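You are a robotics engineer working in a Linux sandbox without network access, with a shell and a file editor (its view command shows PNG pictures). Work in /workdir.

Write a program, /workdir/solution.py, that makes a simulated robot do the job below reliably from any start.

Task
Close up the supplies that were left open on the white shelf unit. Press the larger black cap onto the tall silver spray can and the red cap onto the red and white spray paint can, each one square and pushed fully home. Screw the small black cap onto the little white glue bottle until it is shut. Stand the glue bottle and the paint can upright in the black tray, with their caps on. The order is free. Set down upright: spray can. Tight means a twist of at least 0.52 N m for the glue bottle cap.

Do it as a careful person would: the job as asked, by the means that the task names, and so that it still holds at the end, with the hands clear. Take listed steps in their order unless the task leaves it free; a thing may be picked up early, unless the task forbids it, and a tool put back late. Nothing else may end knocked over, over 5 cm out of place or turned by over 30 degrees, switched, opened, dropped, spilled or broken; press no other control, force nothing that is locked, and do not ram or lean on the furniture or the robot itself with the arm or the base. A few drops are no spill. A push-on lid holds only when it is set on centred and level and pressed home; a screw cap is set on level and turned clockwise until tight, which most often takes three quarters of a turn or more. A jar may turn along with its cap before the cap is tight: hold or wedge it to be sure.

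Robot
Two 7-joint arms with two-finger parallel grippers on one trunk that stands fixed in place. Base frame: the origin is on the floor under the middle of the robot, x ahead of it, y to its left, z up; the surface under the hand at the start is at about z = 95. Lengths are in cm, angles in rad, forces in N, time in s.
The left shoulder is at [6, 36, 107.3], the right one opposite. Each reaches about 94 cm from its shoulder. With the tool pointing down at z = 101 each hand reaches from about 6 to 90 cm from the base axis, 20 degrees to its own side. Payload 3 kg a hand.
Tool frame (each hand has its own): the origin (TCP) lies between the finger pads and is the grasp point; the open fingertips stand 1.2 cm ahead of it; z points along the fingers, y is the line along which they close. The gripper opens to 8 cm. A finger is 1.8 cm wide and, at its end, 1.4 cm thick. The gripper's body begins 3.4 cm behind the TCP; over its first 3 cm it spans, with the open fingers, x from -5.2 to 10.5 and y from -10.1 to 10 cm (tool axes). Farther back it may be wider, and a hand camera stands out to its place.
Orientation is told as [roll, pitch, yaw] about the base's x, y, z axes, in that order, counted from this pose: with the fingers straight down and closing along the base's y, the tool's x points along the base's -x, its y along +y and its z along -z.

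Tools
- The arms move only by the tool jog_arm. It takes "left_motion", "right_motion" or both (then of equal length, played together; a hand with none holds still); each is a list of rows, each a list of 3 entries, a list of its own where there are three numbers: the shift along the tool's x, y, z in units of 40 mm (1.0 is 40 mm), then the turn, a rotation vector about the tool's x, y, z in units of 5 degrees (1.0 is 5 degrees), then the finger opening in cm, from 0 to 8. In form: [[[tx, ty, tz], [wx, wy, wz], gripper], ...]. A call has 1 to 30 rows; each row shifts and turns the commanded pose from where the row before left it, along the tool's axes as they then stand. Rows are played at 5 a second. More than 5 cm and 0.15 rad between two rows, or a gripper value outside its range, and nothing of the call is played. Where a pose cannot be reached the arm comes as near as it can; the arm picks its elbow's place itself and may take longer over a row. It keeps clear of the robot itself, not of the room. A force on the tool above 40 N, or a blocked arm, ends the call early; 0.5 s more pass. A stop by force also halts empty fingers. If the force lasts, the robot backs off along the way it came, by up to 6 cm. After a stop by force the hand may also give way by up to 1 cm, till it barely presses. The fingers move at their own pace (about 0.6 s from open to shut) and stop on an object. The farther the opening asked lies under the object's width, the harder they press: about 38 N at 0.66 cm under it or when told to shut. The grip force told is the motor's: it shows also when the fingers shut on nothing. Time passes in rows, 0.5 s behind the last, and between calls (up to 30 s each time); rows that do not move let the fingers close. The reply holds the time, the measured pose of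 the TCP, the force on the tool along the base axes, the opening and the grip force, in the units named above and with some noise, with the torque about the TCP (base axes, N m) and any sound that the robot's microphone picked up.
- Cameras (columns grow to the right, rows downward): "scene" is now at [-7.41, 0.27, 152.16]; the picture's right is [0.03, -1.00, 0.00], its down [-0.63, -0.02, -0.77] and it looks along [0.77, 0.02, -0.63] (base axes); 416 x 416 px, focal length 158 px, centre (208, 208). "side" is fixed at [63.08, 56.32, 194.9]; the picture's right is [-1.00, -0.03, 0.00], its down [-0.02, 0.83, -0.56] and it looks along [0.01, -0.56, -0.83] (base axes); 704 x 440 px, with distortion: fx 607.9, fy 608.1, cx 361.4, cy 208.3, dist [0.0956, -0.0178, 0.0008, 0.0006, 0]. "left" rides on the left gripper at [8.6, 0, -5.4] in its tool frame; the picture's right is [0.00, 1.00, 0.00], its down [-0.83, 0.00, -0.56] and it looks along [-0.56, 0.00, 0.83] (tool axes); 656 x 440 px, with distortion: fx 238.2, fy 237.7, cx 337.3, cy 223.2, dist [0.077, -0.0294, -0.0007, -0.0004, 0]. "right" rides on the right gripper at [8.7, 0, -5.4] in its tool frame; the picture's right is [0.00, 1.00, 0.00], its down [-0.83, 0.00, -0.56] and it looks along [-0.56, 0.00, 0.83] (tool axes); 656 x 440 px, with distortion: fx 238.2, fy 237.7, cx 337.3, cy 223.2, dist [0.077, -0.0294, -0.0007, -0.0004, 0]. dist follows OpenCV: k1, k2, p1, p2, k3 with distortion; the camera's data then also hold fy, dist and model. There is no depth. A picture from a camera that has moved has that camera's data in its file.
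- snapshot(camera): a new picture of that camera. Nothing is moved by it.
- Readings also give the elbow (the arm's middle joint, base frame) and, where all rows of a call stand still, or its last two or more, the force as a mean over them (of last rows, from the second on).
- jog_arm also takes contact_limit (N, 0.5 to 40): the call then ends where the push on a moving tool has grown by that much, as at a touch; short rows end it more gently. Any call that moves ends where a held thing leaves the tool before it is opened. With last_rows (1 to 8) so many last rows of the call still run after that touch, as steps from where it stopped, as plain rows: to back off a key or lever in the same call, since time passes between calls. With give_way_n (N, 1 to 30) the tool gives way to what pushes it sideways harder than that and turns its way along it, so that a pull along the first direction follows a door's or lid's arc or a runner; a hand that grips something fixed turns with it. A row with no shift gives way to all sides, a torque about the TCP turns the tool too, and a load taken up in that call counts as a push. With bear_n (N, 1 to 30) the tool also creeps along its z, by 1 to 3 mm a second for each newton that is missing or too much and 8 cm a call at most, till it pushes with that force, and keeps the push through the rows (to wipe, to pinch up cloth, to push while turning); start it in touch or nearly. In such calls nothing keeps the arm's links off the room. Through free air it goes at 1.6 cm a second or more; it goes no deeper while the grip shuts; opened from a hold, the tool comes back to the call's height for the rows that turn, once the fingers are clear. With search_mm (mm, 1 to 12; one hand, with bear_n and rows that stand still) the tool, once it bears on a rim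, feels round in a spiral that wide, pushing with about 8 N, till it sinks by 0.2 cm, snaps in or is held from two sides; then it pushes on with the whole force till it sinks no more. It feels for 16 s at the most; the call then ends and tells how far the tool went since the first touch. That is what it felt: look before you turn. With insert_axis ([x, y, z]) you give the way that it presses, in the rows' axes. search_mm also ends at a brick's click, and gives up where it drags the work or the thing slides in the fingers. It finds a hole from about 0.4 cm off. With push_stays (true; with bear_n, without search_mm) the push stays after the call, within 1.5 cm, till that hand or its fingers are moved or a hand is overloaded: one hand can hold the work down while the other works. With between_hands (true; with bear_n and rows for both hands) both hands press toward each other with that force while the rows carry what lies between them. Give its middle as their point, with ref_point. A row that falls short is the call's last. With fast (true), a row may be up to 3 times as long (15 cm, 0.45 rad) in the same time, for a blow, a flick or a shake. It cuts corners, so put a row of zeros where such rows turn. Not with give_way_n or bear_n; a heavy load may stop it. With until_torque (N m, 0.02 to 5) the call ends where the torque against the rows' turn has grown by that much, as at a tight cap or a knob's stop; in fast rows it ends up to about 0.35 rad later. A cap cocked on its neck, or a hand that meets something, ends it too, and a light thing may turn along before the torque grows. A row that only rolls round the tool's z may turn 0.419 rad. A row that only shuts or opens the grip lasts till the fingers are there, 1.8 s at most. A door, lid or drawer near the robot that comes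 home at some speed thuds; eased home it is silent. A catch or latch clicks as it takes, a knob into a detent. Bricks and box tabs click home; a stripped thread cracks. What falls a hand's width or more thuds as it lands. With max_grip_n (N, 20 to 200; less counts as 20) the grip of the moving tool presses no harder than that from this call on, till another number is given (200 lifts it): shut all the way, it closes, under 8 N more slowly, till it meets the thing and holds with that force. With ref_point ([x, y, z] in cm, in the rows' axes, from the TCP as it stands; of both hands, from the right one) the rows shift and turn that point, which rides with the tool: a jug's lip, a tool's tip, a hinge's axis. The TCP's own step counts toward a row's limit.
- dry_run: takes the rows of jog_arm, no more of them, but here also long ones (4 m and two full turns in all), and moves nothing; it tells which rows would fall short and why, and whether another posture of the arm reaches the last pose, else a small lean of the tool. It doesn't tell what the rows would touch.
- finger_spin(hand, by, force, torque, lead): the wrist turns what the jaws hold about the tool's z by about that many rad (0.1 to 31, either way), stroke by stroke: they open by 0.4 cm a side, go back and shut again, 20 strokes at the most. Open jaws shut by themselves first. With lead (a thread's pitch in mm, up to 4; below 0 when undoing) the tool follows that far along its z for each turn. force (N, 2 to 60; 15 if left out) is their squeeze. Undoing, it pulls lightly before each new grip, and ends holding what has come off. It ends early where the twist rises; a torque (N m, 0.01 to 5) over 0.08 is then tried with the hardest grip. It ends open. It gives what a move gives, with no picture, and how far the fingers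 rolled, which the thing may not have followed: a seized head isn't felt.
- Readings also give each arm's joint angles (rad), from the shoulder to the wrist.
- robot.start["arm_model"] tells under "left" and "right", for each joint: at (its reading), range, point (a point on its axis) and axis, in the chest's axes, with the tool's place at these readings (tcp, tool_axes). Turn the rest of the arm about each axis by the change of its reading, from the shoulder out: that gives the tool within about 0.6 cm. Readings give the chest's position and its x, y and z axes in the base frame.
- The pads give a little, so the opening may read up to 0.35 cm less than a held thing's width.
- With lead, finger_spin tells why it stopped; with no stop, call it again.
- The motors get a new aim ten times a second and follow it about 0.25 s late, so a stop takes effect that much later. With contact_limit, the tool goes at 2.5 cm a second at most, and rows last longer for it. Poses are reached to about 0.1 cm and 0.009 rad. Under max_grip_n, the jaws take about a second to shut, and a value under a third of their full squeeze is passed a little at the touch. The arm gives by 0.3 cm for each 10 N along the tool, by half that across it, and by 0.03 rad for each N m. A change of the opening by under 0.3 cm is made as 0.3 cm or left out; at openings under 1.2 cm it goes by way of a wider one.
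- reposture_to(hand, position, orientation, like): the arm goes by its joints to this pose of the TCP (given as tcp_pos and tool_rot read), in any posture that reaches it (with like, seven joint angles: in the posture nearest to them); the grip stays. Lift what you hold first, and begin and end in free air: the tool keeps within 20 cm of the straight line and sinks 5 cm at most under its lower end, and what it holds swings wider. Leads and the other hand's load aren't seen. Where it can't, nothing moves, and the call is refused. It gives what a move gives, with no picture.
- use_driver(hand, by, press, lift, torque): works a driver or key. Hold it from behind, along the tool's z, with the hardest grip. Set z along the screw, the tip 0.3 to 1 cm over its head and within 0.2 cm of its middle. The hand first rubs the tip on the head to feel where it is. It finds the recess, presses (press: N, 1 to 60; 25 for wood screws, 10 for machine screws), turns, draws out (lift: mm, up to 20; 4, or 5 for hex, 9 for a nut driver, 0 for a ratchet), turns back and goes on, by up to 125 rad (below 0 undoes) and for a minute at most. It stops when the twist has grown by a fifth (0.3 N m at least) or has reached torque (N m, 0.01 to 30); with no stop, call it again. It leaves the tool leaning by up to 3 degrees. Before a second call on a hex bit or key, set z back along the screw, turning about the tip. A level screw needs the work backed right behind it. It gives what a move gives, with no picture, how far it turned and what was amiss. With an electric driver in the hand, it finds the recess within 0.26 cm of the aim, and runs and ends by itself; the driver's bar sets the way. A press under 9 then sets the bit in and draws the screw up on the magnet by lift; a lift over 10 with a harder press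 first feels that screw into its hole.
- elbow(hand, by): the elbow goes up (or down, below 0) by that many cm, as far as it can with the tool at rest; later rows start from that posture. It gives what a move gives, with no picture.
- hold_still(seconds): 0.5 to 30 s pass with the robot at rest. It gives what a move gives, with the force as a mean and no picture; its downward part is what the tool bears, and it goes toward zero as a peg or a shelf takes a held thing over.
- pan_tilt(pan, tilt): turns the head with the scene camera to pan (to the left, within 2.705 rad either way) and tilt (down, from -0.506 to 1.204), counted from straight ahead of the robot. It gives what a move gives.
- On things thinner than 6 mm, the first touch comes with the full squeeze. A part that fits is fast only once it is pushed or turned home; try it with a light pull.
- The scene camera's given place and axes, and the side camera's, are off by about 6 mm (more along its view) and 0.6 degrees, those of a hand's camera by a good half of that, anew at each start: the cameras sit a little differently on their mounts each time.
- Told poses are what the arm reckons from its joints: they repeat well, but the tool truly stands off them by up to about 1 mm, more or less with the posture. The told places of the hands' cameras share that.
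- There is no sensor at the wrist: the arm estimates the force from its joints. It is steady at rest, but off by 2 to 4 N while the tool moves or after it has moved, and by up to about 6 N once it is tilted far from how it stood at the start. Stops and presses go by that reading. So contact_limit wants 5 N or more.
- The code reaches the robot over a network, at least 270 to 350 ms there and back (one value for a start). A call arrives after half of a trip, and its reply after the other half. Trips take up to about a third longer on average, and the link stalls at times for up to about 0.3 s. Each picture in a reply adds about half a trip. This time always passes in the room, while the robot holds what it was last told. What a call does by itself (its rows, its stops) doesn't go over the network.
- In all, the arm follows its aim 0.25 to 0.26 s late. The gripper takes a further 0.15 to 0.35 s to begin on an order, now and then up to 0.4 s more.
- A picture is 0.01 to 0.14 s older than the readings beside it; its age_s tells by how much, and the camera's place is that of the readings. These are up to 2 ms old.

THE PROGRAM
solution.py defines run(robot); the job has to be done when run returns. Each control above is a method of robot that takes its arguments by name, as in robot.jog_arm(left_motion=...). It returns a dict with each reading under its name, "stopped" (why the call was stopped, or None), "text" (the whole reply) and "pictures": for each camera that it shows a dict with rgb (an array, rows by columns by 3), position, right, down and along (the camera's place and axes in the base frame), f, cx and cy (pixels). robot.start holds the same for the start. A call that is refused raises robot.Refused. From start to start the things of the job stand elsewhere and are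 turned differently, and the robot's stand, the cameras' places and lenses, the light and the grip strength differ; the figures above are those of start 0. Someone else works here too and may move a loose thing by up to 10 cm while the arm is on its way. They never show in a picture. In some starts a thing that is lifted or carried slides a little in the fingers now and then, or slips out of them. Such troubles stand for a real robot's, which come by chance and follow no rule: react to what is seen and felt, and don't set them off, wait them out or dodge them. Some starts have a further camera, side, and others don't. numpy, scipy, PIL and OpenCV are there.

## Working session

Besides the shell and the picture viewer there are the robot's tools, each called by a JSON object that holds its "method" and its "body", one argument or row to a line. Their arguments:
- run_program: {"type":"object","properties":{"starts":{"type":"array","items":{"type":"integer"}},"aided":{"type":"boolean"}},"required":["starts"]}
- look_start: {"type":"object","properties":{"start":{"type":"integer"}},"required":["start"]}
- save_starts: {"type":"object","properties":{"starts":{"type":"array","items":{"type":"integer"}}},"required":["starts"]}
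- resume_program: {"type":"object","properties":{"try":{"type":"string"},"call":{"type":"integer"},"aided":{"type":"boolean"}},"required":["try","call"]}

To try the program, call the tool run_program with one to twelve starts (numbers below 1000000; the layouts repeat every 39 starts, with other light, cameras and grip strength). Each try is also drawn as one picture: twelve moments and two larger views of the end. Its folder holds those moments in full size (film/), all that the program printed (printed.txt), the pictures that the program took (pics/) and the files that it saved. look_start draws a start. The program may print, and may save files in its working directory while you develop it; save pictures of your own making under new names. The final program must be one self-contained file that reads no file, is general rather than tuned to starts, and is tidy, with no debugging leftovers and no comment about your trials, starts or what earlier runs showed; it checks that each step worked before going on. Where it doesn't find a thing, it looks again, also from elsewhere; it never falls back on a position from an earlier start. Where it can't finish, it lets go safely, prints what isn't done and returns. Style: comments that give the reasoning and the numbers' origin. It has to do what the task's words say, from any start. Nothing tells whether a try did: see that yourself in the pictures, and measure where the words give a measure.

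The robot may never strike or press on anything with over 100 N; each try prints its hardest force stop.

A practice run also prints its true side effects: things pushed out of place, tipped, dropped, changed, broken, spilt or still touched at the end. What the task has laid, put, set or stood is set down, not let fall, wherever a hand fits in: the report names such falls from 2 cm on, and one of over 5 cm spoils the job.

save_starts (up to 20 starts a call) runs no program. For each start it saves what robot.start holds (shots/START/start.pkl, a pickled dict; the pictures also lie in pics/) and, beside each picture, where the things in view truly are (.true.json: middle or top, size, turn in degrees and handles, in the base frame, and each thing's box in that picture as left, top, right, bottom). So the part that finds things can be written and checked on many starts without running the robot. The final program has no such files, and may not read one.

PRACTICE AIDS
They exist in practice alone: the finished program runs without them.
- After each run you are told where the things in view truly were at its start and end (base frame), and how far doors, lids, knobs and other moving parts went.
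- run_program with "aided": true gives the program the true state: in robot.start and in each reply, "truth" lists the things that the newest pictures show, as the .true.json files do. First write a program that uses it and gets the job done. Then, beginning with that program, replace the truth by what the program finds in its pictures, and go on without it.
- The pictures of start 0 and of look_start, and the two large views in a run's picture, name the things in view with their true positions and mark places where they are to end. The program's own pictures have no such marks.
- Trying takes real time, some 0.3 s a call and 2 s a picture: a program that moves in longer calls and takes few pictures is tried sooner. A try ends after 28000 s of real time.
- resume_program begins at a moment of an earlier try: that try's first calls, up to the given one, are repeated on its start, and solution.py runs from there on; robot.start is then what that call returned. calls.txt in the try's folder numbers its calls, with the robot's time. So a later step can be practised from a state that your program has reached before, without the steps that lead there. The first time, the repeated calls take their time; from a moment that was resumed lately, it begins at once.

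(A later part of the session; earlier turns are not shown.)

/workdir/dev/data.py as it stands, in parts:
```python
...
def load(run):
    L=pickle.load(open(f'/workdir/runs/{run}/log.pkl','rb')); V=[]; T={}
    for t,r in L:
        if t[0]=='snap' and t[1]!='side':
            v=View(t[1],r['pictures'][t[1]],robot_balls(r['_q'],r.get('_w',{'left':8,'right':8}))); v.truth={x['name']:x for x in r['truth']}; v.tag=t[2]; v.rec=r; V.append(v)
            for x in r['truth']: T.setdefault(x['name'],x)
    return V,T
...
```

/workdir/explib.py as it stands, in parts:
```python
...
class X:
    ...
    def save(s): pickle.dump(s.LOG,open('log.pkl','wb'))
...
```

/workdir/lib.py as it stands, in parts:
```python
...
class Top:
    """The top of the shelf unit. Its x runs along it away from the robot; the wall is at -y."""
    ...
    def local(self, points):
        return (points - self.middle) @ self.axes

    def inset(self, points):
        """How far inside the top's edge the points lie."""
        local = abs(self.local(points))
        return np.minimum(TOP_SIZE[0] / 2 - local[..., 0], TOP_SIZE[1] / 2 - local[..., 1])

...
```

{"method": "run_program", "body": {
  "starts": [200,201,202,203,204,205,206,207,208,209,210,211],
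  "aided": false
}}

```text
start 200: the program ran to its end; ended at 614 s after 235 calls; force stops 0; side effects: hair spray/cap tipped; hair spray/cap on the floor; picture: runs/026_start200/film.png
truly, at the start (base frame, cm): hair spray can middle [66.8, 13.0, 108.1], turned 144.0 degrees; spray can middle [57.1, 1.2, 103.9], turned -48.0 degrees; glue bottle middle [68.3, -3.2, 100.3], turned -179.0 degrees; black tray middle [87.8, -5.8, 98.5], turned 128.0 degrees; hair spray button middle [66.8, 13.0, 122.5], slid to -0.0 (shut 0.0, open 0.4); glue bottle cap middle [54.2, -5.2, 95.8], turned -45.0 degrees; lid middle [47.1, 7.5, 97.6], turned -45.0 degrees; hair spray cap middle [61.9, 22.4, 97.2], turned -45.0 degrees
truly, at the end (base frame, cm): hair spray can middle [66.8, 13.0, 108.1], turned 144.0 degrees; spray can middle [81.1, -8.4, 104.3], turned -63.0 degrees; glue bottle middle [83.0, -16.2, 100.7], turned -6.0 degrees; black tray middle [87.8, -5.8, 98.5], turned 128.0 degrees; hanging socket bar middle [52.7, 75.3, 124.5], turned -105.0 degrees; delta printer plug middle [49.9, 76.0, 115.9], turned -105.0 degrees
truly, parts that move: hair spray button slides from 0 (shut) to 4 (open) mm: -0 at the start, -0 to -0 on the way, -0 at the end
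Looking again: stopped (left hand): the held thing left the tool; the commanded pose is now the measured one
Looking again: the black cap has left the left hand
Looking again: there is no free way to the bottle for the second hand
The glue cap has taken a twist of 0.71 N m.
Not done: the black cap lies on its side; the black cap is not on

start 201: the program ran to its end; ended at 514 s after 224 calls; force stops 0; side effects: none; picture: runs/026_start201/film.png
truly, at the start (base frame, cm): hair spray can middle [60.9, 6.2, 108.1], turned 104.0 degrees; spray can middle [75.2, -14.6, 103.9], turned 21.0 degrees; glue bottle middle [72.4, -24.6, 100.3], turned 54.0 degrees; black tray middle [89.8, 1.3, 98.5], turned 54.0 degrees; hair spray button middle [60.9, 6.2, 122.5], slid to -0.0 (shut 0.0, open 0.4); glue bottle cap middle [50.6, -11.0, 95.8], turned -45.0 degrees
truly, at the end (base frame, cm): hair spray can middle [60.9, 6.2, 108.1], turned 104.0 degrees; spray can middle [84.5, 2.4, 104.3], turned 50.0 degrees; glue bottle middle [84.2, 12.1, 100.7], turned 165.0 degrees; black tray middle [89.8, 1.3, 98.5], turned 54.0 degrees; hanging socket bar middle [59.8, 75.3, 124.5], turned -105.0 degrees; delta printer plug middle [57.0, 76.0, 115.9], turned -105.0 degrees
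truly, parts that move: hair spray button slides from 0 (shut) to 4 (open) mm: -0 at the start, -0 to -0 on the way, -0 at the end; scrap crusher front roller turns from 0 (shut) to 360 (open) degrees: -0 at the start, -0 to -0 on the way, -0 at the end; scrap crusher rear roller turns from 0 (shut) to 360 (open) degrees: -0 at the start, -0 to -0 on the way, -0 at the end
The glue cap has taken a twist of 0.89 N m.
Done.

start 202: the program ran to its end; ended at 489 s after 221 calls; force stops 0; side effects: none; picture: runs/026_start202/film.png
truly, at the start (base frame, cm): hair spray can middle [62.4, 17.8, 108.1], turned -55.0 degrees; spray can middle [71.3, -23.6, 103.9], turned 28.0 degrees; glue bottle middle [59.7, -28.0, 100.3], turned 122.0 degrees; black tray middle [90.2, 0.2, 98.5], turned -73.0 degrees; hair spray button middle [62.4, 17.8, 122.5], slid to -0.0 (shut 0.0, open 0.4); glue bottle cap middle [49.4, -16.9, 95.8], turned -45.0 degrees; lid middle [42.4, -4.2, 97.6], turned -45.0 degrees; hair spray cap middle [57.2, 10.7, 97.2], turned -45.0 degrees
truly, at the end (base frame, cm): hair spray can middle [62.4, 17.9, 108.2], turned -56.0 degrees; spray can middle [87.2, 1.6, 104.3], turned 118.0 degrees; glue bottle middle [83.1, -4.6, 100.7], turned -70.0 degrees; black tray middle [90.2, 0.2, 98.5], turned -73.0 degrees; hanging socket bar middle [52.7, 75.3, 124.5], turned -105.0 degrees; delta printer plug middle [49.9, 76.0, 115.9], turned -105.0 degrees
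truly, parts that move: hair spray button slides from 0 (shut) to 4 (open) mm: -0 at the start, -0 to -0 on the way, -0 at the end
The glue cap has taken a twist of 0.86 N m.
Done.

start 203: the program ran to its end; ended at 411 s after 152 calls; force stops 0; side effects: hair spray/cap tipped; hair spray/cap on the floor; picture: runs/026_start203/film.png
truly, at the start (base frame, cm): hair spray can middle [73.4, 21.6, 108.1], turned 76.0 degrees; spray can middle [46.7, 4.9, 103.9], turned 83.0 degrees; glue bottle middle [58.0, -10.0, 100.3], turned 42.0 degrees; black tray middle [82.9, -4.0, 98.5], turned 93.0 degrees; hair spray button middle [73.4, 21.6, 122.5], slid to -0.0 (shut 0.0, open 0.4); glue bottle cap middle [42.6, -10.1, 95.8], turned -45.0 degrees; lid middle [35.6, 2.6, 97.6], turned -45.0 degrees; hair spray cap middle [50.4, 17.5, 97.2], turned -45.0 degrees
truly, at the end (base frame, cm): hair spray can middle [73.4, 21.6, 108.1], turned 76.0 degrees; spray can middle [46.6, 5.0, 103.9], turned 83.0 degrees; glue bottle middle [58.0, -10.0, 100.3], turned 42.0 degrees; black tray middle [82.9, -4.0, 98.5], turned 93.0 degrees; hanging socket bar middle [52.7, 75.3, 124.5], turned -105.0 degrees; delta printer plug middle [49.9, 76.0, 115.9], turned -105.0 degrees
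truly, parts that move: hair spray button slides from 0 (shut) to 4 (open) mm: -0 at the start, -0 to -0 on the way, -0 at the end
Looking again: stopped (left hand): the held thing left the tool; the commanded pose is now the measured one
Looking again: the black cap has left the left hand
Not done: the black cap was not found; the black cap is not on; the glue cap is not on; the glue cap is not tight; the glue bottle does not stand in the tray; the paint can does not stand in the tray

start 204: the program ran to its end; ended at 512 s after 230 calls; force stops 0; side effects: none; picture: runs/026_start204/film.png
truly, at the start (base frame, cm): hair spray can middle [71.0, 30.3, 108.1], turned 32.0 degrees; spray can middle [67.8, 19.0, 103.9], turned 148.0 degrees; glue bottle middle [71.8, -13.2, 100.3], turned -40.0 degrees; black tray middle [88.2, 2.3, 98.5], turned -144.0 degrees; hair spray button middle [71.0, 30.3, 122.5], slid to -0.0 (shut 0.0, open 0.4); glue bottle cap middle [50.3, -10.7, 95.8], turned -45.0 degrees; lid middle [43.3, 2.0, 97.6], turned -45.0 degrees; hair spray cap middle [58.1, 16.8, 97.2], turned -45.0 degrees
truly, at the end (base frame, cm): hair spray can middle [71.0, 30.3, 108.2], turned 33.0 degrees; spray can middle [79.2, 7.6, 104.3], turned 134.0 degrees; glue bottle middle [84.5, 2.8, 100.7], turned 28.0 degrees; black tray middle [88.2, 2.3, 98.5], turned -144.0 degrees; hanging socket bar middle [59.8, 75.3, 124.5], turned -105.0 degrees; delta printer plug middle [57.0, 76.0, 115.9], turned -105.0 degrees
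truly, parts that move: hair spray button slides from 0 (shut) to 4 (open) mm: -0 at the start, -0 to -0 on the way, -0 at the end
The glue cap has taken a twist of 0.96 N m.
Done.

start 205: the program ran to its end; ended at 486 s after 208 calls; force stops 0; side effects: none; picture: runs/026_start205/film.png
truly, at the start (base frame, cm): hair spray can middle [59.3, 21.8, 108.1], turned 135.0 degrees; spray can middle [58.0, -9.8, 103.9], turned 152.0 degrees; glue bottle middle [59.9, -28.9, 100.3], turned 131.0 degrees; black tray middle [79.6, 5.8, 98.5], turned 126.0 degrees; hair spray button middle [59.3, 21.9, 122.5], slid to -0.0 (shut 0.0, open 0.4)
truly, at the end (base frame, cm): hair spray can middle [59.4, 21.7, 108.1], turned 135.0 degrees; spray can middle [76.4, 6.3, 104.3], turned 165.0 degrees; glue bottle middle [72.5, -2.6, 100.7], turned -154.0 degrees; black tray middle [79.6, 5.8, 98.5], turned 126.0 degrees; hair spray cap middle [59.4, 21.7, 123.0], turned -45.0 degrees; hair spray button middle [59.4, 21.7, 122.5], slid to -0.0 (shut 0.0, open 0.4)
truly, parts that move: hair spray button slides from 0 (shut) to 4 (open) mm: -0 at the start, -0 to -0 on the way, -0 at the end
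The glue cap has taken a twist of 0.96 N m.
Done.

start 206: the program ran to its end; ended at 565 s after 237 calls; force stops 0; side effects: none; picture: runs/026_start206/film.png
truly, at the start (base frame, cm): hair spray can middle [75.7, 20.3, 108.1], turned 24.0 degrees; spray can middle [56.4, -11.5, 103.9], turned -52.0 degrees; glue bottle middle [75.0, 4.4, 100.3], turned 23.0 degrees; black tray middle [91.0, -7.6, 98.5], turned 133.0 degrees; hair spray button middle [75.7, 20.3, 122.5], slid to -0.0 (shut 0.0, open 0.4)
truly, at the end (base frame, cm): hair spray can middle [75.7, 20.3, 108.2], turned 25.0 degrees; spray can middle [84.3, -11.0, 104.3], turned -53.0 degrees; glue bottle middle [87.2, -18.9, 100.7], turned 18.0 degrees; black tray middle [91.0, -7.6, 98.5], turned 133.0 degrees; hanging socket bar middle [52.7, 75.3, 124.5], turned -105.0 degrees
truly, parts that move: hair spray button slides from 0 (shut) to 4 (open) mm: -0 at the start, -0 to -0 on the way, -0 at the end; scrap crusher front roller turns from 0 (shut) to 360 (open) degrees: -0 at the start, -0 to -0 on the way, -0 at the end; scrap crusher rear roller turns from 0 (shut) to 360 (open) degrees: -0 at the start, -0 to -0 on the way, -0 at the end
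The glue cap has taken a twist of 0.73 N m.
Done.

start 207: the program ran to its end; ended at 483 s after 216 calls; force stops 0; side effects: none; picture: runs/026_start207/film.png
truly, at the start (base frame, cm): hair spray can middle [66.0, 29.8, 108.1], turned 44.0 degrees; spray can middle [66.4, 11.5, 103.9], turned 72.0 degrees; glue bottle middle [75.9, -25.9, 100.3], turned -154.0 degrees; black tray middle [90.7, -4.0, 98.5], turned 151.0 degrees; hair spray button middle [66.0, 29.8, 122.5], slid to -0.0 (shut 0.0, open 0.4); lid middle [44.8, 5.2, 97.6], turned -45.0 degrees; hair spray cap middle [59.7, 20.1, 97.2], turned -45.0 degrees; glue bottle cap middle [51.9, -7.5, 95.8], turned -45.0 degrees
truly, at the end (base frame, cm): hair spray can middle [66.1, 29.8, 108.2], turned 44.0 degrees; spray can middle [87.9, -5.3, 104.3], turned 58.0 degrees; glue bottle middle [89.2, -12.3, 100.7], turned -31.0 degrees; black tray middle [90.6, -4.0, 98.5], turned 151.0 degrees; hanging socket bar middle [52.7, 75.3, 124.5], turned -105.0 degrees; delta printer plug middle [49.9, 76.0, 115.9], turned -105.0 degrees; hair spray cap middle [66.1, 29.8, 123.0], turned 0.0 degrees; hair spray button middle [66.1, 29.8, 122.5], slid to -0.0 (shut 0.0, open 0.4)
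truly, parts that move: hair spray button slides from 0 (shut) to 4 (open) mm: -0 at the start, -0 to -0 on the way, -0 at the end
The glue cap has taken a twist of 0.86 N m.
Done.

start 208: the program ran to its end; ended at 554 s after 243 calls; force stops 0; side effects: none; picture: runs/026_start208/film.png
truly, at the start (base frame, cm): hair spray can middle [74.9, 25.4, 108.1], turned -45.0 degrees; spray can middle [68.2, 15.0, 103.9], turned 17.0 degrees; glue bottle middle [79.5, -6.3, 100.3], turned -149.0 degrees; black tray middle [90.4, 2.8, 98.5], turned 45.0 degrees; hair spray button middle [74.9, 25.4, 122.5], slid to -0.0 (shut 0.0, open 0.4); glue bottle cap middle [53.7, -5.7, 95.8], turned -45.0 degrees; lid middle [46.6, 7.0, 97.6], turned -45.0 degrees
truly, at the end (base frame, cm): hair spray can middle [74.9, 25.4, 108.2], turned -45.0 degrees; spray can middle [83.8, 6.6, 104.3], turned 30.0 degrees; glue bottle middle [90.7, -4.8, 100.7], turned -7.0 degrees; black tray middle [90.4, 2.8, 98.5], turned 45.0 degrees; hanging socket bar middle [52.7, 75.3, 124.5], turned -105.0 degrees; delta printer plug middle [49.9, 76.0, 115.9], turned -105.0 degrees
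truly, parts that move: hair spray button slides from 0 (shut) to 4 (open) mm: -0 at the start, -0 to -0 on the way, -0 at the end
The glue cap has taken a twist of 0.86 N m.
Done.

start 209: the program ran to its end; ended at 503 s after 227 calls; force stops 0; side effects: none; picture: runs/026_start209/film.png
truly, at the start (base frame, cm): hair spray can middle [63.2, -26.7, 108.1], turned -142.0 degrees; spray can middle [38.0, -15.0, 103.9], turned -118.0 degrees; glue bottle middle [63.2, -42.0, 100.3], turned 73.0 degrees; black tray middle [94.5, -22.0, 98.5], turned -113.0 degrees; hair spray button middle [63.2, -26.7, 122.5], slid to -0.0 (shut 0.0, open 0.4)
truly, at the end (base frame, cm): hair spray can middle [63.2, -26.7, 108.2], turned -142.0 degrees; spray can middle [84.1, -22.0, 104.3], turned -75.0 degrees; glue bottle middle [88.1, -16.2, 100.7], turned 131.0 degrees; black tray middle [94.5, -22.0, 98.5], turned -113.0 degrees; hanging socket bar middle [52.7, 54.1, 124.5], turned -105.0 degrees; hair spray cap middle [63.2, -26.7, 123.0], turned 0.0 degrees; hair spray button middle [63.2, -26.7, 122.5], slid to -0.0 (shut 0.0, open 0.4)
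truly, parts that move: hair spray button slides from 0 (shut) to 4 (open) mm: -0 at the start, -0 to -0 on the way, -0 at the end
The glue cap has taken a twist of 0.71 N m.
Done.

start 210: the program ran to its end; ended at 501 s after 213 calls; force stops 0; side effects: none; picture: runs/026_start210/film.png
truly, at the start (base frame, cm): hair spray can middle [56.0, 25.5, 108.1], turned -69.0 degrees; spray can middle [71.3, -18.4, 103.9], turned 130.0 degrees; glue bottle middle [78.4, -26.6, 100.3], turned 65.0 degrees; black tray middle [92.3, 2.1, 98.5], turned -159.0 degrees; hair spray button middle [56.0, 25.5, 122.5], slid to -0.0 (shut 0.0, open 0.4); glue bottle cap middle [49.8, -17.2, 95.8], turned -45.0 degrees
truly, at the end (base frame, cm): hair spray can middle [55.9, 25.5, 108.2], turned -68.0 degrees; spray can middle [87.6, 8.3, 104.3], turned 157.0 degrees; glue bottle middle [92.9, -6.4, 100.7], turned -144.0 degrees; black tray middle [92.3, 2.1, 98.5], turned -159.0 degrees; hair spray cap middle [55.9, 25.5, 123.0], turned -43.0 degrees; hair spray button middle [55.9, 25.5, 122.5], slid to -0.0 (shut 0.0, open 0.4); hanging socket bar middle [52.7, 75.3, 124.5], turned -105.0 degrees; delta printer plug middle [49.9, 76.0, 115.9], turned -105.0 degrees
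truly, parts that move: hair spray button slides from 0 (shut) to 4 (open) mm: -0 at the start, -0 to -0 on the way, -0 at the end; scrap crusher front roller turns from 0 (shut) to 360 (open) degrees: -0 at the start, -0 to -0 on the way, -0 at the end; scrap crusher rear roller turns from 0 (shut) to 360 (open) degrees: -0 at the start, -0 to -0 on the way, -0 at the end
The glue cap has taken a twist of 0.92 N m.
Done.

start 211: the program ran to its end; ended at 448 s after 194 calls; force stops 0; side effects: none; picture: runs/026_start211/film.png
truly, at the start (base frame, cm): hair spray can middle [60.0, 16.8, 108.1], turned -140.0 degrees; spray can middle [67.2, -4.5, 103.9], turned 88.0 degrees; glue bottle middle [55.6, -27.9, 100.3], turned 124.0 degrees; black tray middle [80.5, -16.7, 98.5], turned 126.0 degrees; hair spray button middle [60.0, 16.8, 122.5], slid to -0.0 (shut 0.0, open 0.4); hair spray cap middle [60.8, 7.1, 97.2], turned -45.0 degrees
truly, at the end (base frame, cm): hair spray can middle [60.0, 16.8, 108.1], turned -140.0 degrees; spray can middle [79.2, -15.0, 104.3], turned 74.0 degrees; glue bottle middle [75.5, -23.4, 100.7], turned 174.0 degrees; black tray middle [80.5, -16.7, 98.5], turned 126.0 degrees; hanging socket bar middle [56.3, 71.8, 124.5], turned -105.0 degrees; delta printer plug middle [53.5, 72.5, 115.9], turned -105.0 degrees
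truly, parts that move: hair spray button slides from 0 (shut) to 4 (open) mm: -0 at the start, -0 to -0 on the way, -0 at the end
The glue cap has taken a twist of 0.67 N m.
Done.
```

```bash
cd /workdir && for s in 200 203; do echo == $s; ls runs/026_start$s | head; grep -n "left the tool" runs/026_start$s/calls.txt | cut -c1-300; done; head -5 runs/026_start200/calls.txt | cut -c1-300
```

```text
== 200
calls.txt
film
film.png
pics
printed.txt
solution.py
== 203
calls.txt
film
film.png
pics
printed.txt
solution.py
1 2.8 s reposture_to
2 5.2 s reposture_to
3 5.5 s snapshot
4 8.7 s reposture_to
5 11.1 s reposture_to
```

View /workdir/runs/026_start200/film.png

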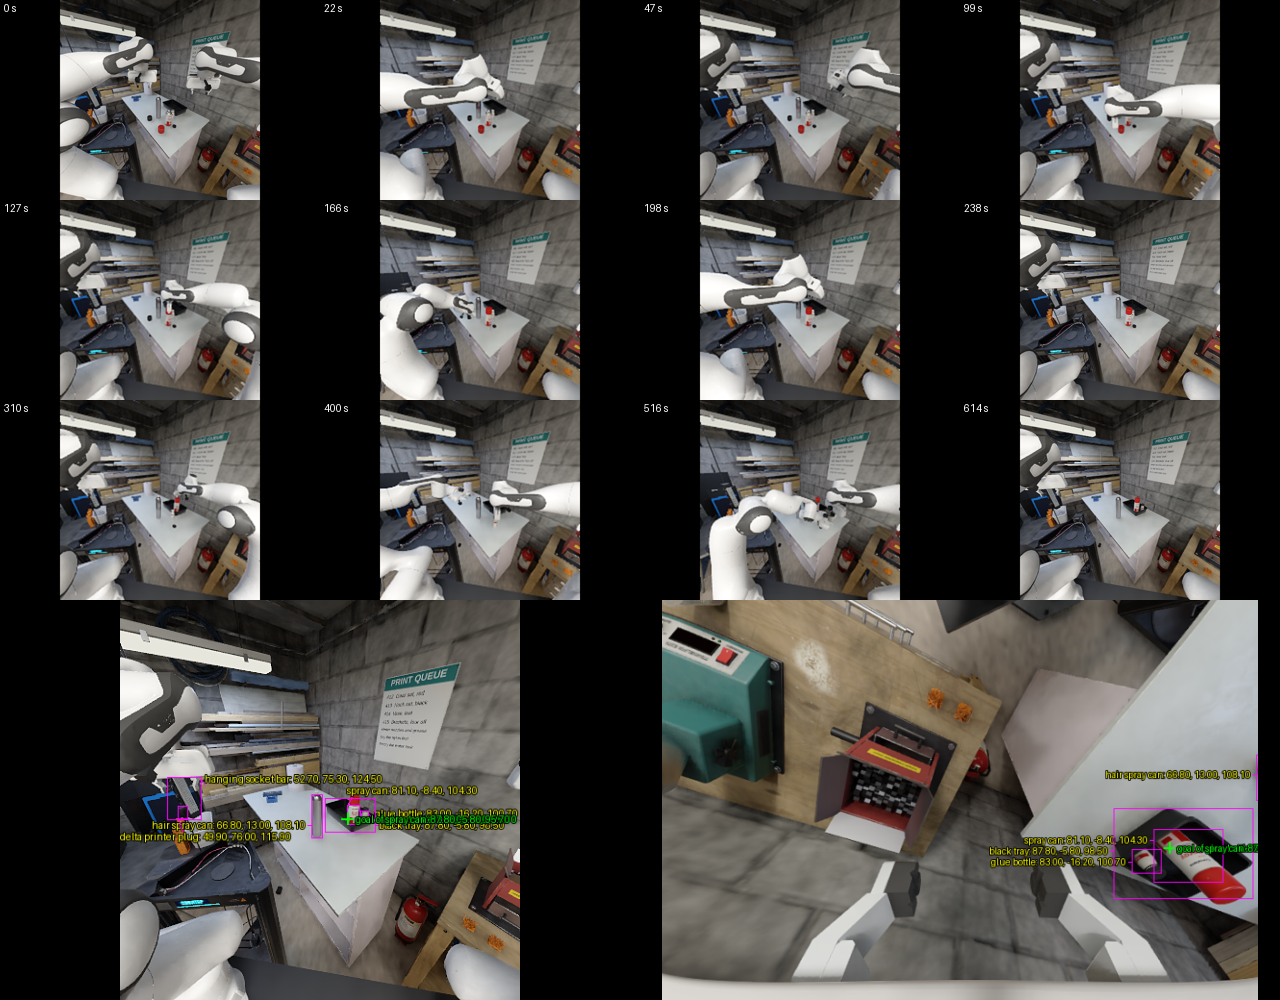

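View /workdir/runs/026_start203/film.png

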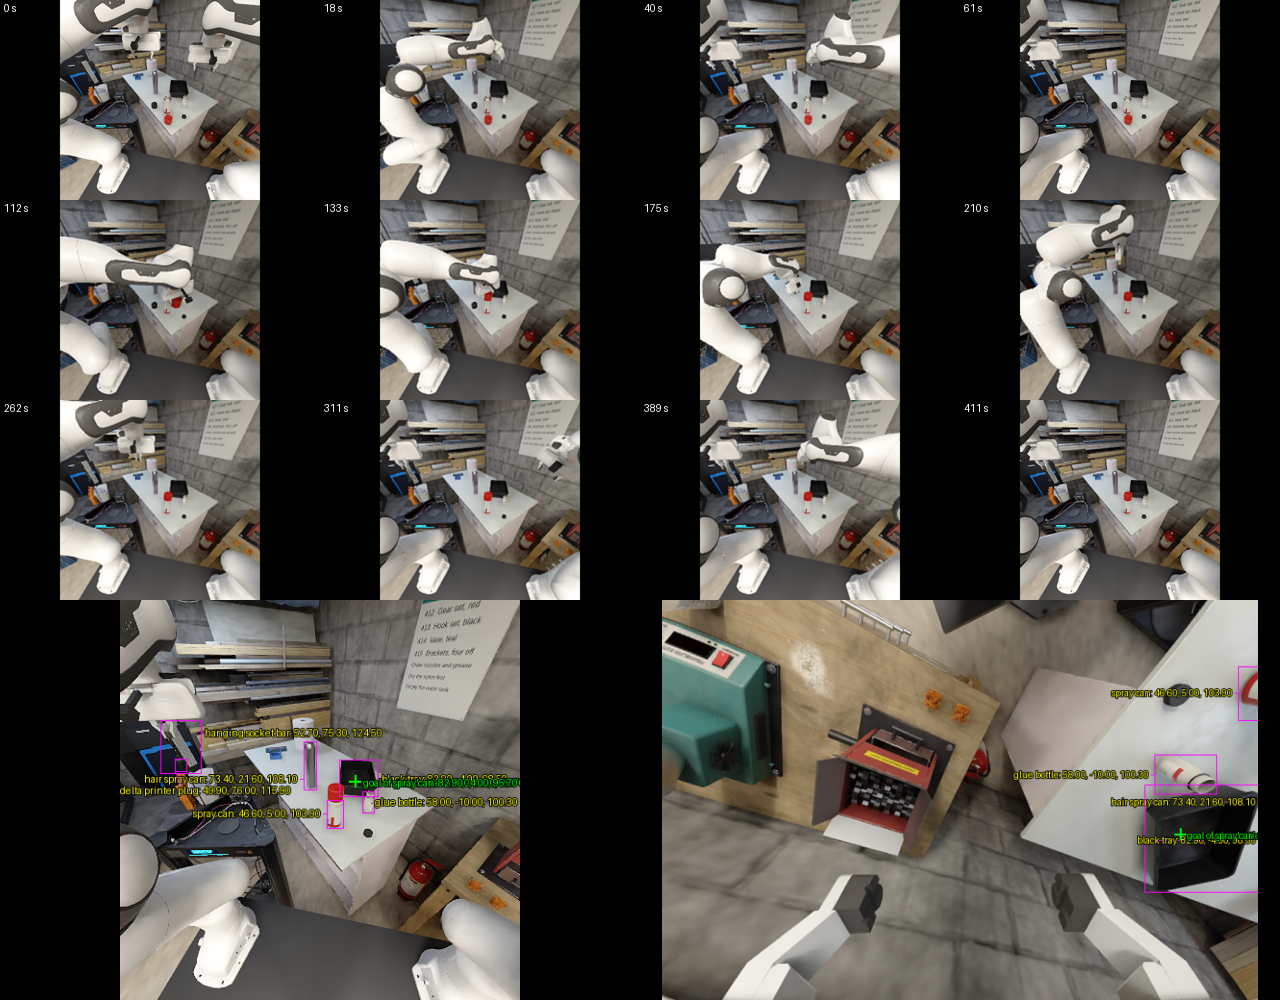

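```bash
cd /workdir && for s in 200 203; do echo == $s; awk '$2>135 && $2<200' runs/026_start$s/calls.txt | cut -c1-100 | tr '\n' ';'; echo; ls runs/026_start$s/pics | grep png | tr '\n' ' '; echo; ls runs/026_start$s/film | tr '\n' ' '; done
```

```text
== 200
51 135.4 s jog_arm;52 137.5 s jog_arm;53 139.8 s jog_arm;54 140.2 s snapshot;55 149.2 s reposture_to;56 151.2 s reposture_to;57 152.9 s jog_arm;58 157.4 s reposture_to;59 157.7 s snapshot;60 161.9 s jog_arm;61 164.3 s jog_arm;62 166.2 s jog_arm;63 169.7 s reposture_to;64 171.3 s reposture_to;65 173.7 s hold_still;66 176.0 s hold_still;67 179.7 s reposture_to;68 180.2 s snapshot;69 183.6 s reposture_to;70 186.1 s reposture_to;71 188.6 s reposture_to;72 191.1 s reposture_to;73 191.4 s snapshot;74 195.6 s reposture_to;75 197.8 s reposture_to;76 198.1 s snapshot;
000_left.png 000_right.png 000_scene.png 000_side.png 004_left.png 010_left.png 015_left.png 017_left.png 022_right.png 025_right.png 027_right.png 034_right.png 036_scene.png 043_right.png 051_right.png 070_right.png 077_left.png 088_left.png 094_left.png 098_left.png 100_left.png 104_right.png 106_right.png 108_right.png 114_right.png 117_scene.png 121_right.png 128_right.png 142_right.png 146_right.png 153_right.png 162_right.png 235_right.png 249_right.png 252_right.png 259_right.png 274_right.png 
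00_0s.png 01_22s.png 02_47s.png 03_99s.png 04_127s.png 05_166s.png 06_198s.png 07_238s.png 08_310s.png 09_400s.png 10_516s.png 11_614s.png == 203
51 135.4 s jog_arm;52 136.4 s jog_arm;53 138.0 s jog_arm;54 140.2 s jog_arm;55 140.5 s snapshot;56 147.2 s jog_arm;57 155.7 s reposture_to;58 158.5 s reposture_to;59 160.7 s reposture_to;60 161.0 s snapshot;61 165.1 s jog_arm;62 167.3 s jog_arm;63 169.1 s jog_arm;64 172.3 s reposture_to;65 174.6 s hold_still;66 176.9 s hold_still;67 178.4 s reposture_to;68 178.7 s snapshot;69 184.4 s reposture_to;70 187.3 s reposture_to;71 187.6 s snapshot;72 190.9 s reposture_to;73 193.4 s reposture_to;74 195.8 s reposture_to;75 198.2 s reposture_to;76 198.5 s snapshot;
000_left.png 000_right.png 000_scene.png 000_side.png 004_left.png 010_left.png 015_left.png 017_left.png 022_right.png 025_right.png 027_right.png 034_right.png 036_scene.png 042_left.png 050_left.png 072_left.png 078_left.png 088_left.png 092_left.png 098_left.png 101_left.png 104_left.png 107_right.png 110_right.png 112_right.png 118_right.png 120_scene.png 124_left.png 130_left.png 134_left.png 136_left.png 140_right.png 142_right.png 144_right.png 150_right.png 152_scene.png 155_left.png 164_left.png 166_left.png 169_right.png 177_right.png 182_right.png 185_scene.png 
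00_0s.png 01_18s.png 02_40s.png 03_61s.png 04_112s.png 05_133s.png 06_175s.png 07_210s.png 08_262s.png 09_311s.png 10_389s.png 11_411s.png 
```

```bash
cd /workdir && grep -H "left the tool\|has left the" runs/02[0-5]*/log.txt | cut -c1-260 | head -50
```

```text
runs/020_start9/log.txt:#180 rep l t364.6 p[68.38, -11.32, 115.31] F[0.9, 0.4, -0.8] Tz0.21,-0.21 w0.0,30.2 STOP stopped (left hand): the held thing left the tool; the commanded pose is now the measured one <glue bottle in hand [-12.38, 1.14, 8.48]t0>
runs/020_start9/log.txt:!! SURPRISE the left arm was stopped: stopped (left hand): the held thing left the tool; the commanded pose is now the measured one
runs/021_start6/log.txt:#35 rep r t112.8 p[54.03, -7.46, 113.89] F[1.3, 1.0, 2.0] Tz0.1,-0.13 w4.79,0.1 STOP stopped (right hand): the held thing left the tool; the commanded pose is now the measured one <red cap in hand [-10.75, -1.58, 12.96]t99>
runs/021_start6/log.txt:!! SURPRISE stopped (right hand): the held thing left the tool; the commanded pose is now the measured one
runs/021_start7/log.txt:#37 jog r t115.7 p[56.72, -3.66, 101.53] F[1.6, -1.0, -0.6] Tz-0.02,0.06 w3.13,0.1 STOP stopped in row 1 (right hand): the held thing left the tool; the commanded pose is now the measured one <black cap in hand [2.38, -1.51, 3.62]t0>
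runs/021_start7/log.txt:!! SURPRISE stopped in row 1 (right hand): the held thing left the tool; the commanded pose is now the measured one
runs/022_start16/log.txt:#329 jog r t713.6 p[47.57, -3.37, 138.02] F[-1.8, -4.4, 0.2] Tz-0.14,-0.24 w7.22,0.1 HEARD click STOP stopped in row 1 (left hand): the held thing left the tool; the commanded pose is now the measured one <black cap in hand [-0.27, 3.2
runs/022_start16/log.txt:!! SURPRISE stopped in row 1 (left hand): the held thing left the tool; the commanded pose is now the measured one
runs/022_start18/log.txt:#395 rep l t855.6 p[49.63, -14.93, 105.61] F[-0.6, -0.6, -1.2] Tz0.01,0.13 w4.14,0.2 STOP stopped (left hand): the held thing left the tool; the commanded pose is now the measured one <red cap in hand [-0.88, -0.13, 7.99]t0>
runs/022_start18/log.txt:!! SURPRISE stopped (left hand): the held thing left the tool; the commanded pose is now the measured one
runs/022_start27/log.txt:!! SURPRISE the black cap has left the left hand
runs/022_start30/log.txt:#117 jog r t311.3 p[46.97, -3.39, 137.92] F[0.2, -11.6, 0.1] Tz-0.08,0.13 w7.99,0.1 STOP stopped in row 1 (left hand): the held thing left the tool; the commanded pose is now the measured one <red cap in hand [-0.17, 4.31, 3.72]t90>
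runs/022_start30/log.txt:!! SURPRISE stopped in row 1 (left hand): the held thing left the tool; the commanded pose is now the measured one
runs/022_start33/log.txt:#164 rep r t420.2 p[54.7, -20.48, 104.44] F[0.7, 1.8, 1.7] Tz0.04,0.0 w0.0,33.9 HEARD snap STOP stopped (right hand): the held thing left the tool; the commanded pose is now the measured one <glue cap in hand [-2.58, -1.61, 8.65]t0>
runs/022_start33/log.txt:!! SURPRISE stopped (right hand): the held thing left the tool; the commanded pose is now the measured one
runs/023_start25/log.txt:#165 jog r t370.6 p[50.18, -19.37, 115.86] F[16.5, -7.8, 2.3] Tz0.21,-0.17 w0.0,32.4 STOP stopped in row 3 (right hand): the held thing left the tool; the commanded pose is now the measured one
runs/023_start25/log.txt:!! SURPRISE stopped in row 3 (right hand): the held thing left the tool; the commanded pose is now the measured one
runs/023_start26/log.txt:#269 rep r t606.2 p[66.8, -24.43, 116.38] F[-0.9, 1.8, 2.0] Tz-0.03,-0.13 w0.0,30.4 HEARD thud STOP stopped (right hand): the held thing left the tool; the commanded pose is now the measured one <glue bottle in hand [-14.47, -8.78, 12.
runs/023_start26/log.txt:!! SURPRISE stopped (right hand): the held thing left the tool; the commanded pose is now the measured one
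runs/023_start27/log.txt:#35 rep l t100.8 p[51.23, 17.04, 101.55] F[-2.8, -0.4, -0.2] Tz0.14,-0.11 w4.02,0.0 STOP stopped (left hand): the held thing left the tool; the commanded pose is now the measured one <black cap in hand [5.73, -1.0, 2.45]t93>
runs/023_start27/log.txt:!! SURPRISE stopped (left hand): the held thing left the tool; the commanded pose is now the measured one
runs/023_start34/log.txt:#106 jog r t272.0 p[60.92, -12.27, 101.51] F[1.0, -0.7, 1.9] Tz-0.07,0.12 w1.95,0.4 STOP stopped in row 1 (right hand): the held thing left the tool; the commanded pose is now the measured one <black cap in hand [0.09, 0.91, 3.75]t111>
runs/023_start34/log.txt:!! SURPRISE stopped in row 1 (right hand): the held thing left the tool; the commanded pose is now the measured one
runs/023_start34/log.txt:#326 rep l t779.9 p[67.8, 16.53, 118.16] F[-0.1, -0.1, 0.1] Tz0.2,0.03 w3.85,0.1 HEARD thud STOP stopped (left hand): the held thing left the tool; the commanded pose is now the measured one <black cap in hand [-2.0, -11.7, 22.83]t176>
runs/023_start34/log.txt:!! SURPRISE stopped (left hand): the held thing left the tool; the commanded pose is now the measured one
runs/023_start35/log.txt:#169 jog r t384.1 p[44.51, -14.42, 130.46] F[-5.3, -6.8, 2.0] Tz0.05,0.32 w3.74,30.9 HEARD snap STOP stopped in row 3 (left hand): the held thing left the tool; the commanded pose is now the measured one <glue bottle in hand [1.78, 0.9
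runs/023_start35/log.txt:!! SURPRISE stopped in row 3 (left hand): the held thing left the tool; the commanded pose is now the measured one
runs/023_start35/log.txt:#195 jog l t506.6 p[49.37, -19.13, 122.45] F[0.5, 6.4, -3.0] Tz0.11,-0.12 w0.0,23.8 HEARD thud STOP stopped in row 1 (right hand): the held thing left the tool; the commanded pose is now the measured one <glue bottle in hand [0.5, 15.8
runs/023_start35/log.txt:!! SURPRISE stopped in row 1 (right hand): the held thing left the tool; the commanded pose is now the measured one
runs/025_start3/log.txt:#258 jog r t626.8 p[63.07, -18.21, 109.5] F[-0.1, 1.2, 0.1] Tz-0.14,0.21 w0.0,27.7 HEARD snap STOP stopped in row 5 (right hand): the held thing left the tool; the commanded pose is now the measured one <glue bottle in hand [-2.12, 0.09
runs/025_start3/log.txt:!! SURPRISE stopped in row 5 (right hand): the held thing left the tool; the commanded pose is now the measured one
runs/025_start35/log.txt:#183 jog r t432.2 p[50.19, -18.27, 108.87] F[-1.7, -1.0, -0.9] Tz-0.16,-0.08 w0.0,16.9 HEARD snap STOP stopped in row 5 (right hand): the held thing left the tool; the commanded pose is now the measured one <glue bottle in hand [-6.33,
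runs/025_start35/log.txt:!! SURPRISE stopped in row 5 (right hand): the held thing left the tool; the commanded pose is now the measured one
runs/025_start7/log.txt:#35 rep r t117.3 p[57.71, -10.84, 112.31] F[1.0, -0.0, 0.8] Tz0.01,0.16 w4.59,0.1 STOP stopped (right hand): the held thing left the tool; the commanded pose is now the measured one <red cap in hand [-12.66, -5.28, 13.88]t163>
runs/025_start7/log.txt:!! SURPRISE stopped (right hand): the held thing left the tool; the commanded pose is now the measured one
runs/025_start7/log.txt:#164 rep l t450.1 p[58.35, 8.73, 108.52] F[1.6, -0.1, -1.7] Tz-0.08,-0.02 w3.71,0.1 HEARD snap STOP stopped (left hand): the held thing left the tool; the commanded pose is now the measured one <black cap in hand [3.15, 4.7, 10.17]t94>
runs/025_start7/log.txt:!! SURPRISE stopped (left hand): the held thing left the tool; the commanded pose is now the measured one
runs/025_start7/log.txt:#448 jog r t1166.2 p[71.0, -23.41, 117.25] F[0.9, 0.0, 0.4] Tz0.02,0.09 w2.19,0.1 HEARD snap STOP stopped in row 5 (right hand): the held thing left the tool; the commanded pose is now the measured one <paint can in hand [-11.14, 0.24, 
runs/025_start7/log.txt:!! SURPRISE stopped in row 5 (right hand): the held thing left the tool; the commanded pose is now the measured one
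```

```bash
cd /workdir && cat > dev/drop1.py <<'EOF'
from data import *
import json
L=pickle.load(open('dev/layouts.pkl','rb'))
def tcp(run,name):
    j=json.load(open(f'runs/{run}/pics/{name}.json'))
    R=np.array([j['right'],j['down'],j['along']]).T
    Rc=np.array([[0,1,0],[-.83,0,-.56],[-.56,0,.83]]).T
    A=R@Rc.T
    return np.array(j['position'])-A@[8.6,0,-5.4],A
for run,s,names in (('026_start200',5,['077_left','088_left']),('026_start203',8,['072_left','078_left','088_left'])):
    top=Top.__new__(Top); top.middle,top.axes=L[s]['top']
    for n,(f,a) in L[s]['things'].items(): print(n,f.round(1),'local',top.local(f)[:2].round(1),'inset',top.inset(f).round(1))
    for n in names:
        p,A=tcp(run,n); print(n,p.round(1),'local',top.local(p).round(1),'inset',top.inset(p).round(1),'z',A[:,2].round(2))
print('insets of the caps in all layouts')
for n in ('hair spray cap','lid','glue bottle cap','hair spray can','spray can','glue bottle'):
    o=[]
    for s in range(39):
        top=Top.__new__(Top); top.middle,top.axes=L[s]['top']; o.append(int(round(top.inset(L[s]['things'][n][0]))))
    print(n,sorted(o))
EOF
python3 dev/drop1.py
```

```text
hair spray can [66.8 12.9 95. ] local [-23.8  11.5] inset 20.5
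hair spray cap [61.9 22.3 95. ] local [-20.6  21.6] inset 10.4
spray can [57.1  1.2 95. ] local [-38.9  10.1] inset 21.9
lid [47.1  7.5 95. ] local [-41.5  21.6] inset 10.4
glue bottle [68.3 -3.3 95. ] local [-34.2  -1. ] inset 29.3
black tray [87.8 -5.8 95. ] local [-22.2 -16.5] inset 15.5
glue bottle cap [53.9 -5.5 95. ] local [-45.9   7.7] inset 17.6
077_left [ 60.2  23.7 105.3] local [-20.8  23.8  10.3] inset 8.2 z [ 0.23 -0.13 -0.97]
088_left [ 44.9  -5.9 133.9] local [-52.6  13.7  38.9] inset 10.9 z [ 0.  0. -1.]
hair spray can [73.4 21.6 95. ] local [-13.  13.] inset 19.0
spray can [46.7  4.9 95. ] local [-43.7  20.1] inset 11.9
glue bottle [ 58. -10.  95.] local [-46.2   1.6] inset 17.3
glue bottle cap [ 42.6 -10.1  95. ] local [-57.2  12.4] inset 6.3
black tray [82.9 -4.  95. ] local [-24.3 -11.8] inset 20.2
lid [35.5  2.3 95. ] local [-53.4  26.1] inset 5.9
hair spray cap [49.8 17.5 95. ] local [-32.5  26.8] inset 5.2
072_left [ 46.7   5.  121. ] local [-43.6  20.1  26. ] inset 11.9 z [ 0.    0.01 -1.  ]
078_left [ 52.4  20.8 104.5] local [-28.4  27.3   9.5] inset 4.7 z [-0.25 -0.44 -0.86]
088_left [ 54.9  14.7 119.6] local [-30.9  21.2  24.6] inset 10.8 z [-0.16 -0.45 -0.88]
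insets of the caps in all layouts
hair spray cap [4, 5, 5, 5, 6, 7, 8, 9, 9, 9, 10, 10, 10, 10, 10, 10, 10, 10, 10, 10, 10, 10, 10, 10, 10, 11, 13, 13, 14, 14, 14, 15, 15, 15, 16, 16, 17, 17, 17]
lid [4, 5, 5, 6, 6, 6, 6, 6, 6, 7, 8, 9, 9, 9, 9, 10, 10, 10, 10, 10, 10, 10, 10, 10, 10, 10, 10, 10, 10, 10, 10, 10, 10, 10, 10, 10, 10, 11, 11]
glue bottle cap [2, 2, 2, 2, 5, 6, 6, 6, 6, 6, 6, 6, 6, 6, 6, 6, 6, 6, 6, 6, 6, 6, 7, 7, 9, 11, 12, 13, 14, 14, 15, 17, 17, 18, 18, 19, 20, 22, 24]
hair spray can [4, 4, 7, 7, 7, 7, 7, 7, 8, 8, 8, 10, 11, 11, 11, 12, 12, 14, 16, 16, 17, 17, 17, 17, 17, 18, 19, 20, 20, 21, 21, 21, 22, 23, 24, 27, 28, 30, 31]
spray can [5, 5, 5, 5, 6, 6, 6, 7, 8, 9, 11, 11, 12, 12, 12, 13, 15, 15, 18, 18, 18, 18, 19, 19, 20, 20, 20, 21, 21, 22, 24, 24, 25, 26, 26, 28, 28, 30, 30]
glue bottle [3, 4, 4, 5, 5, 5, 6, 6, 6, 6, 6, 7, 8, 8, 9, 9, 9, 9, 9, 10, 10, 10, 11, 12, 13, 13, 17, 18, 18, 19, 20, 20, 21, 21, 24, 26, 26, 29, 31]
```

```bash
cd /workdir && python3 - <<'EOF'
from PIL import Image
a=[Image.open(f'runs/{r}/pics/{n}.png').convert('RGB') for r,n in (('026_start200','077_left'),('026_start200','088_left'),('026_start203','072_left'),('026_start203','078_left'))]
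W,H=a[0].size
m=Image.new('RGB',(2*W,2*H))
for k,i in enumerate(a): m.paste(i,((k%2)*W,(k//2)*H))
m.save('v/drop026.png')
EOF
```

```text
(no output)
```

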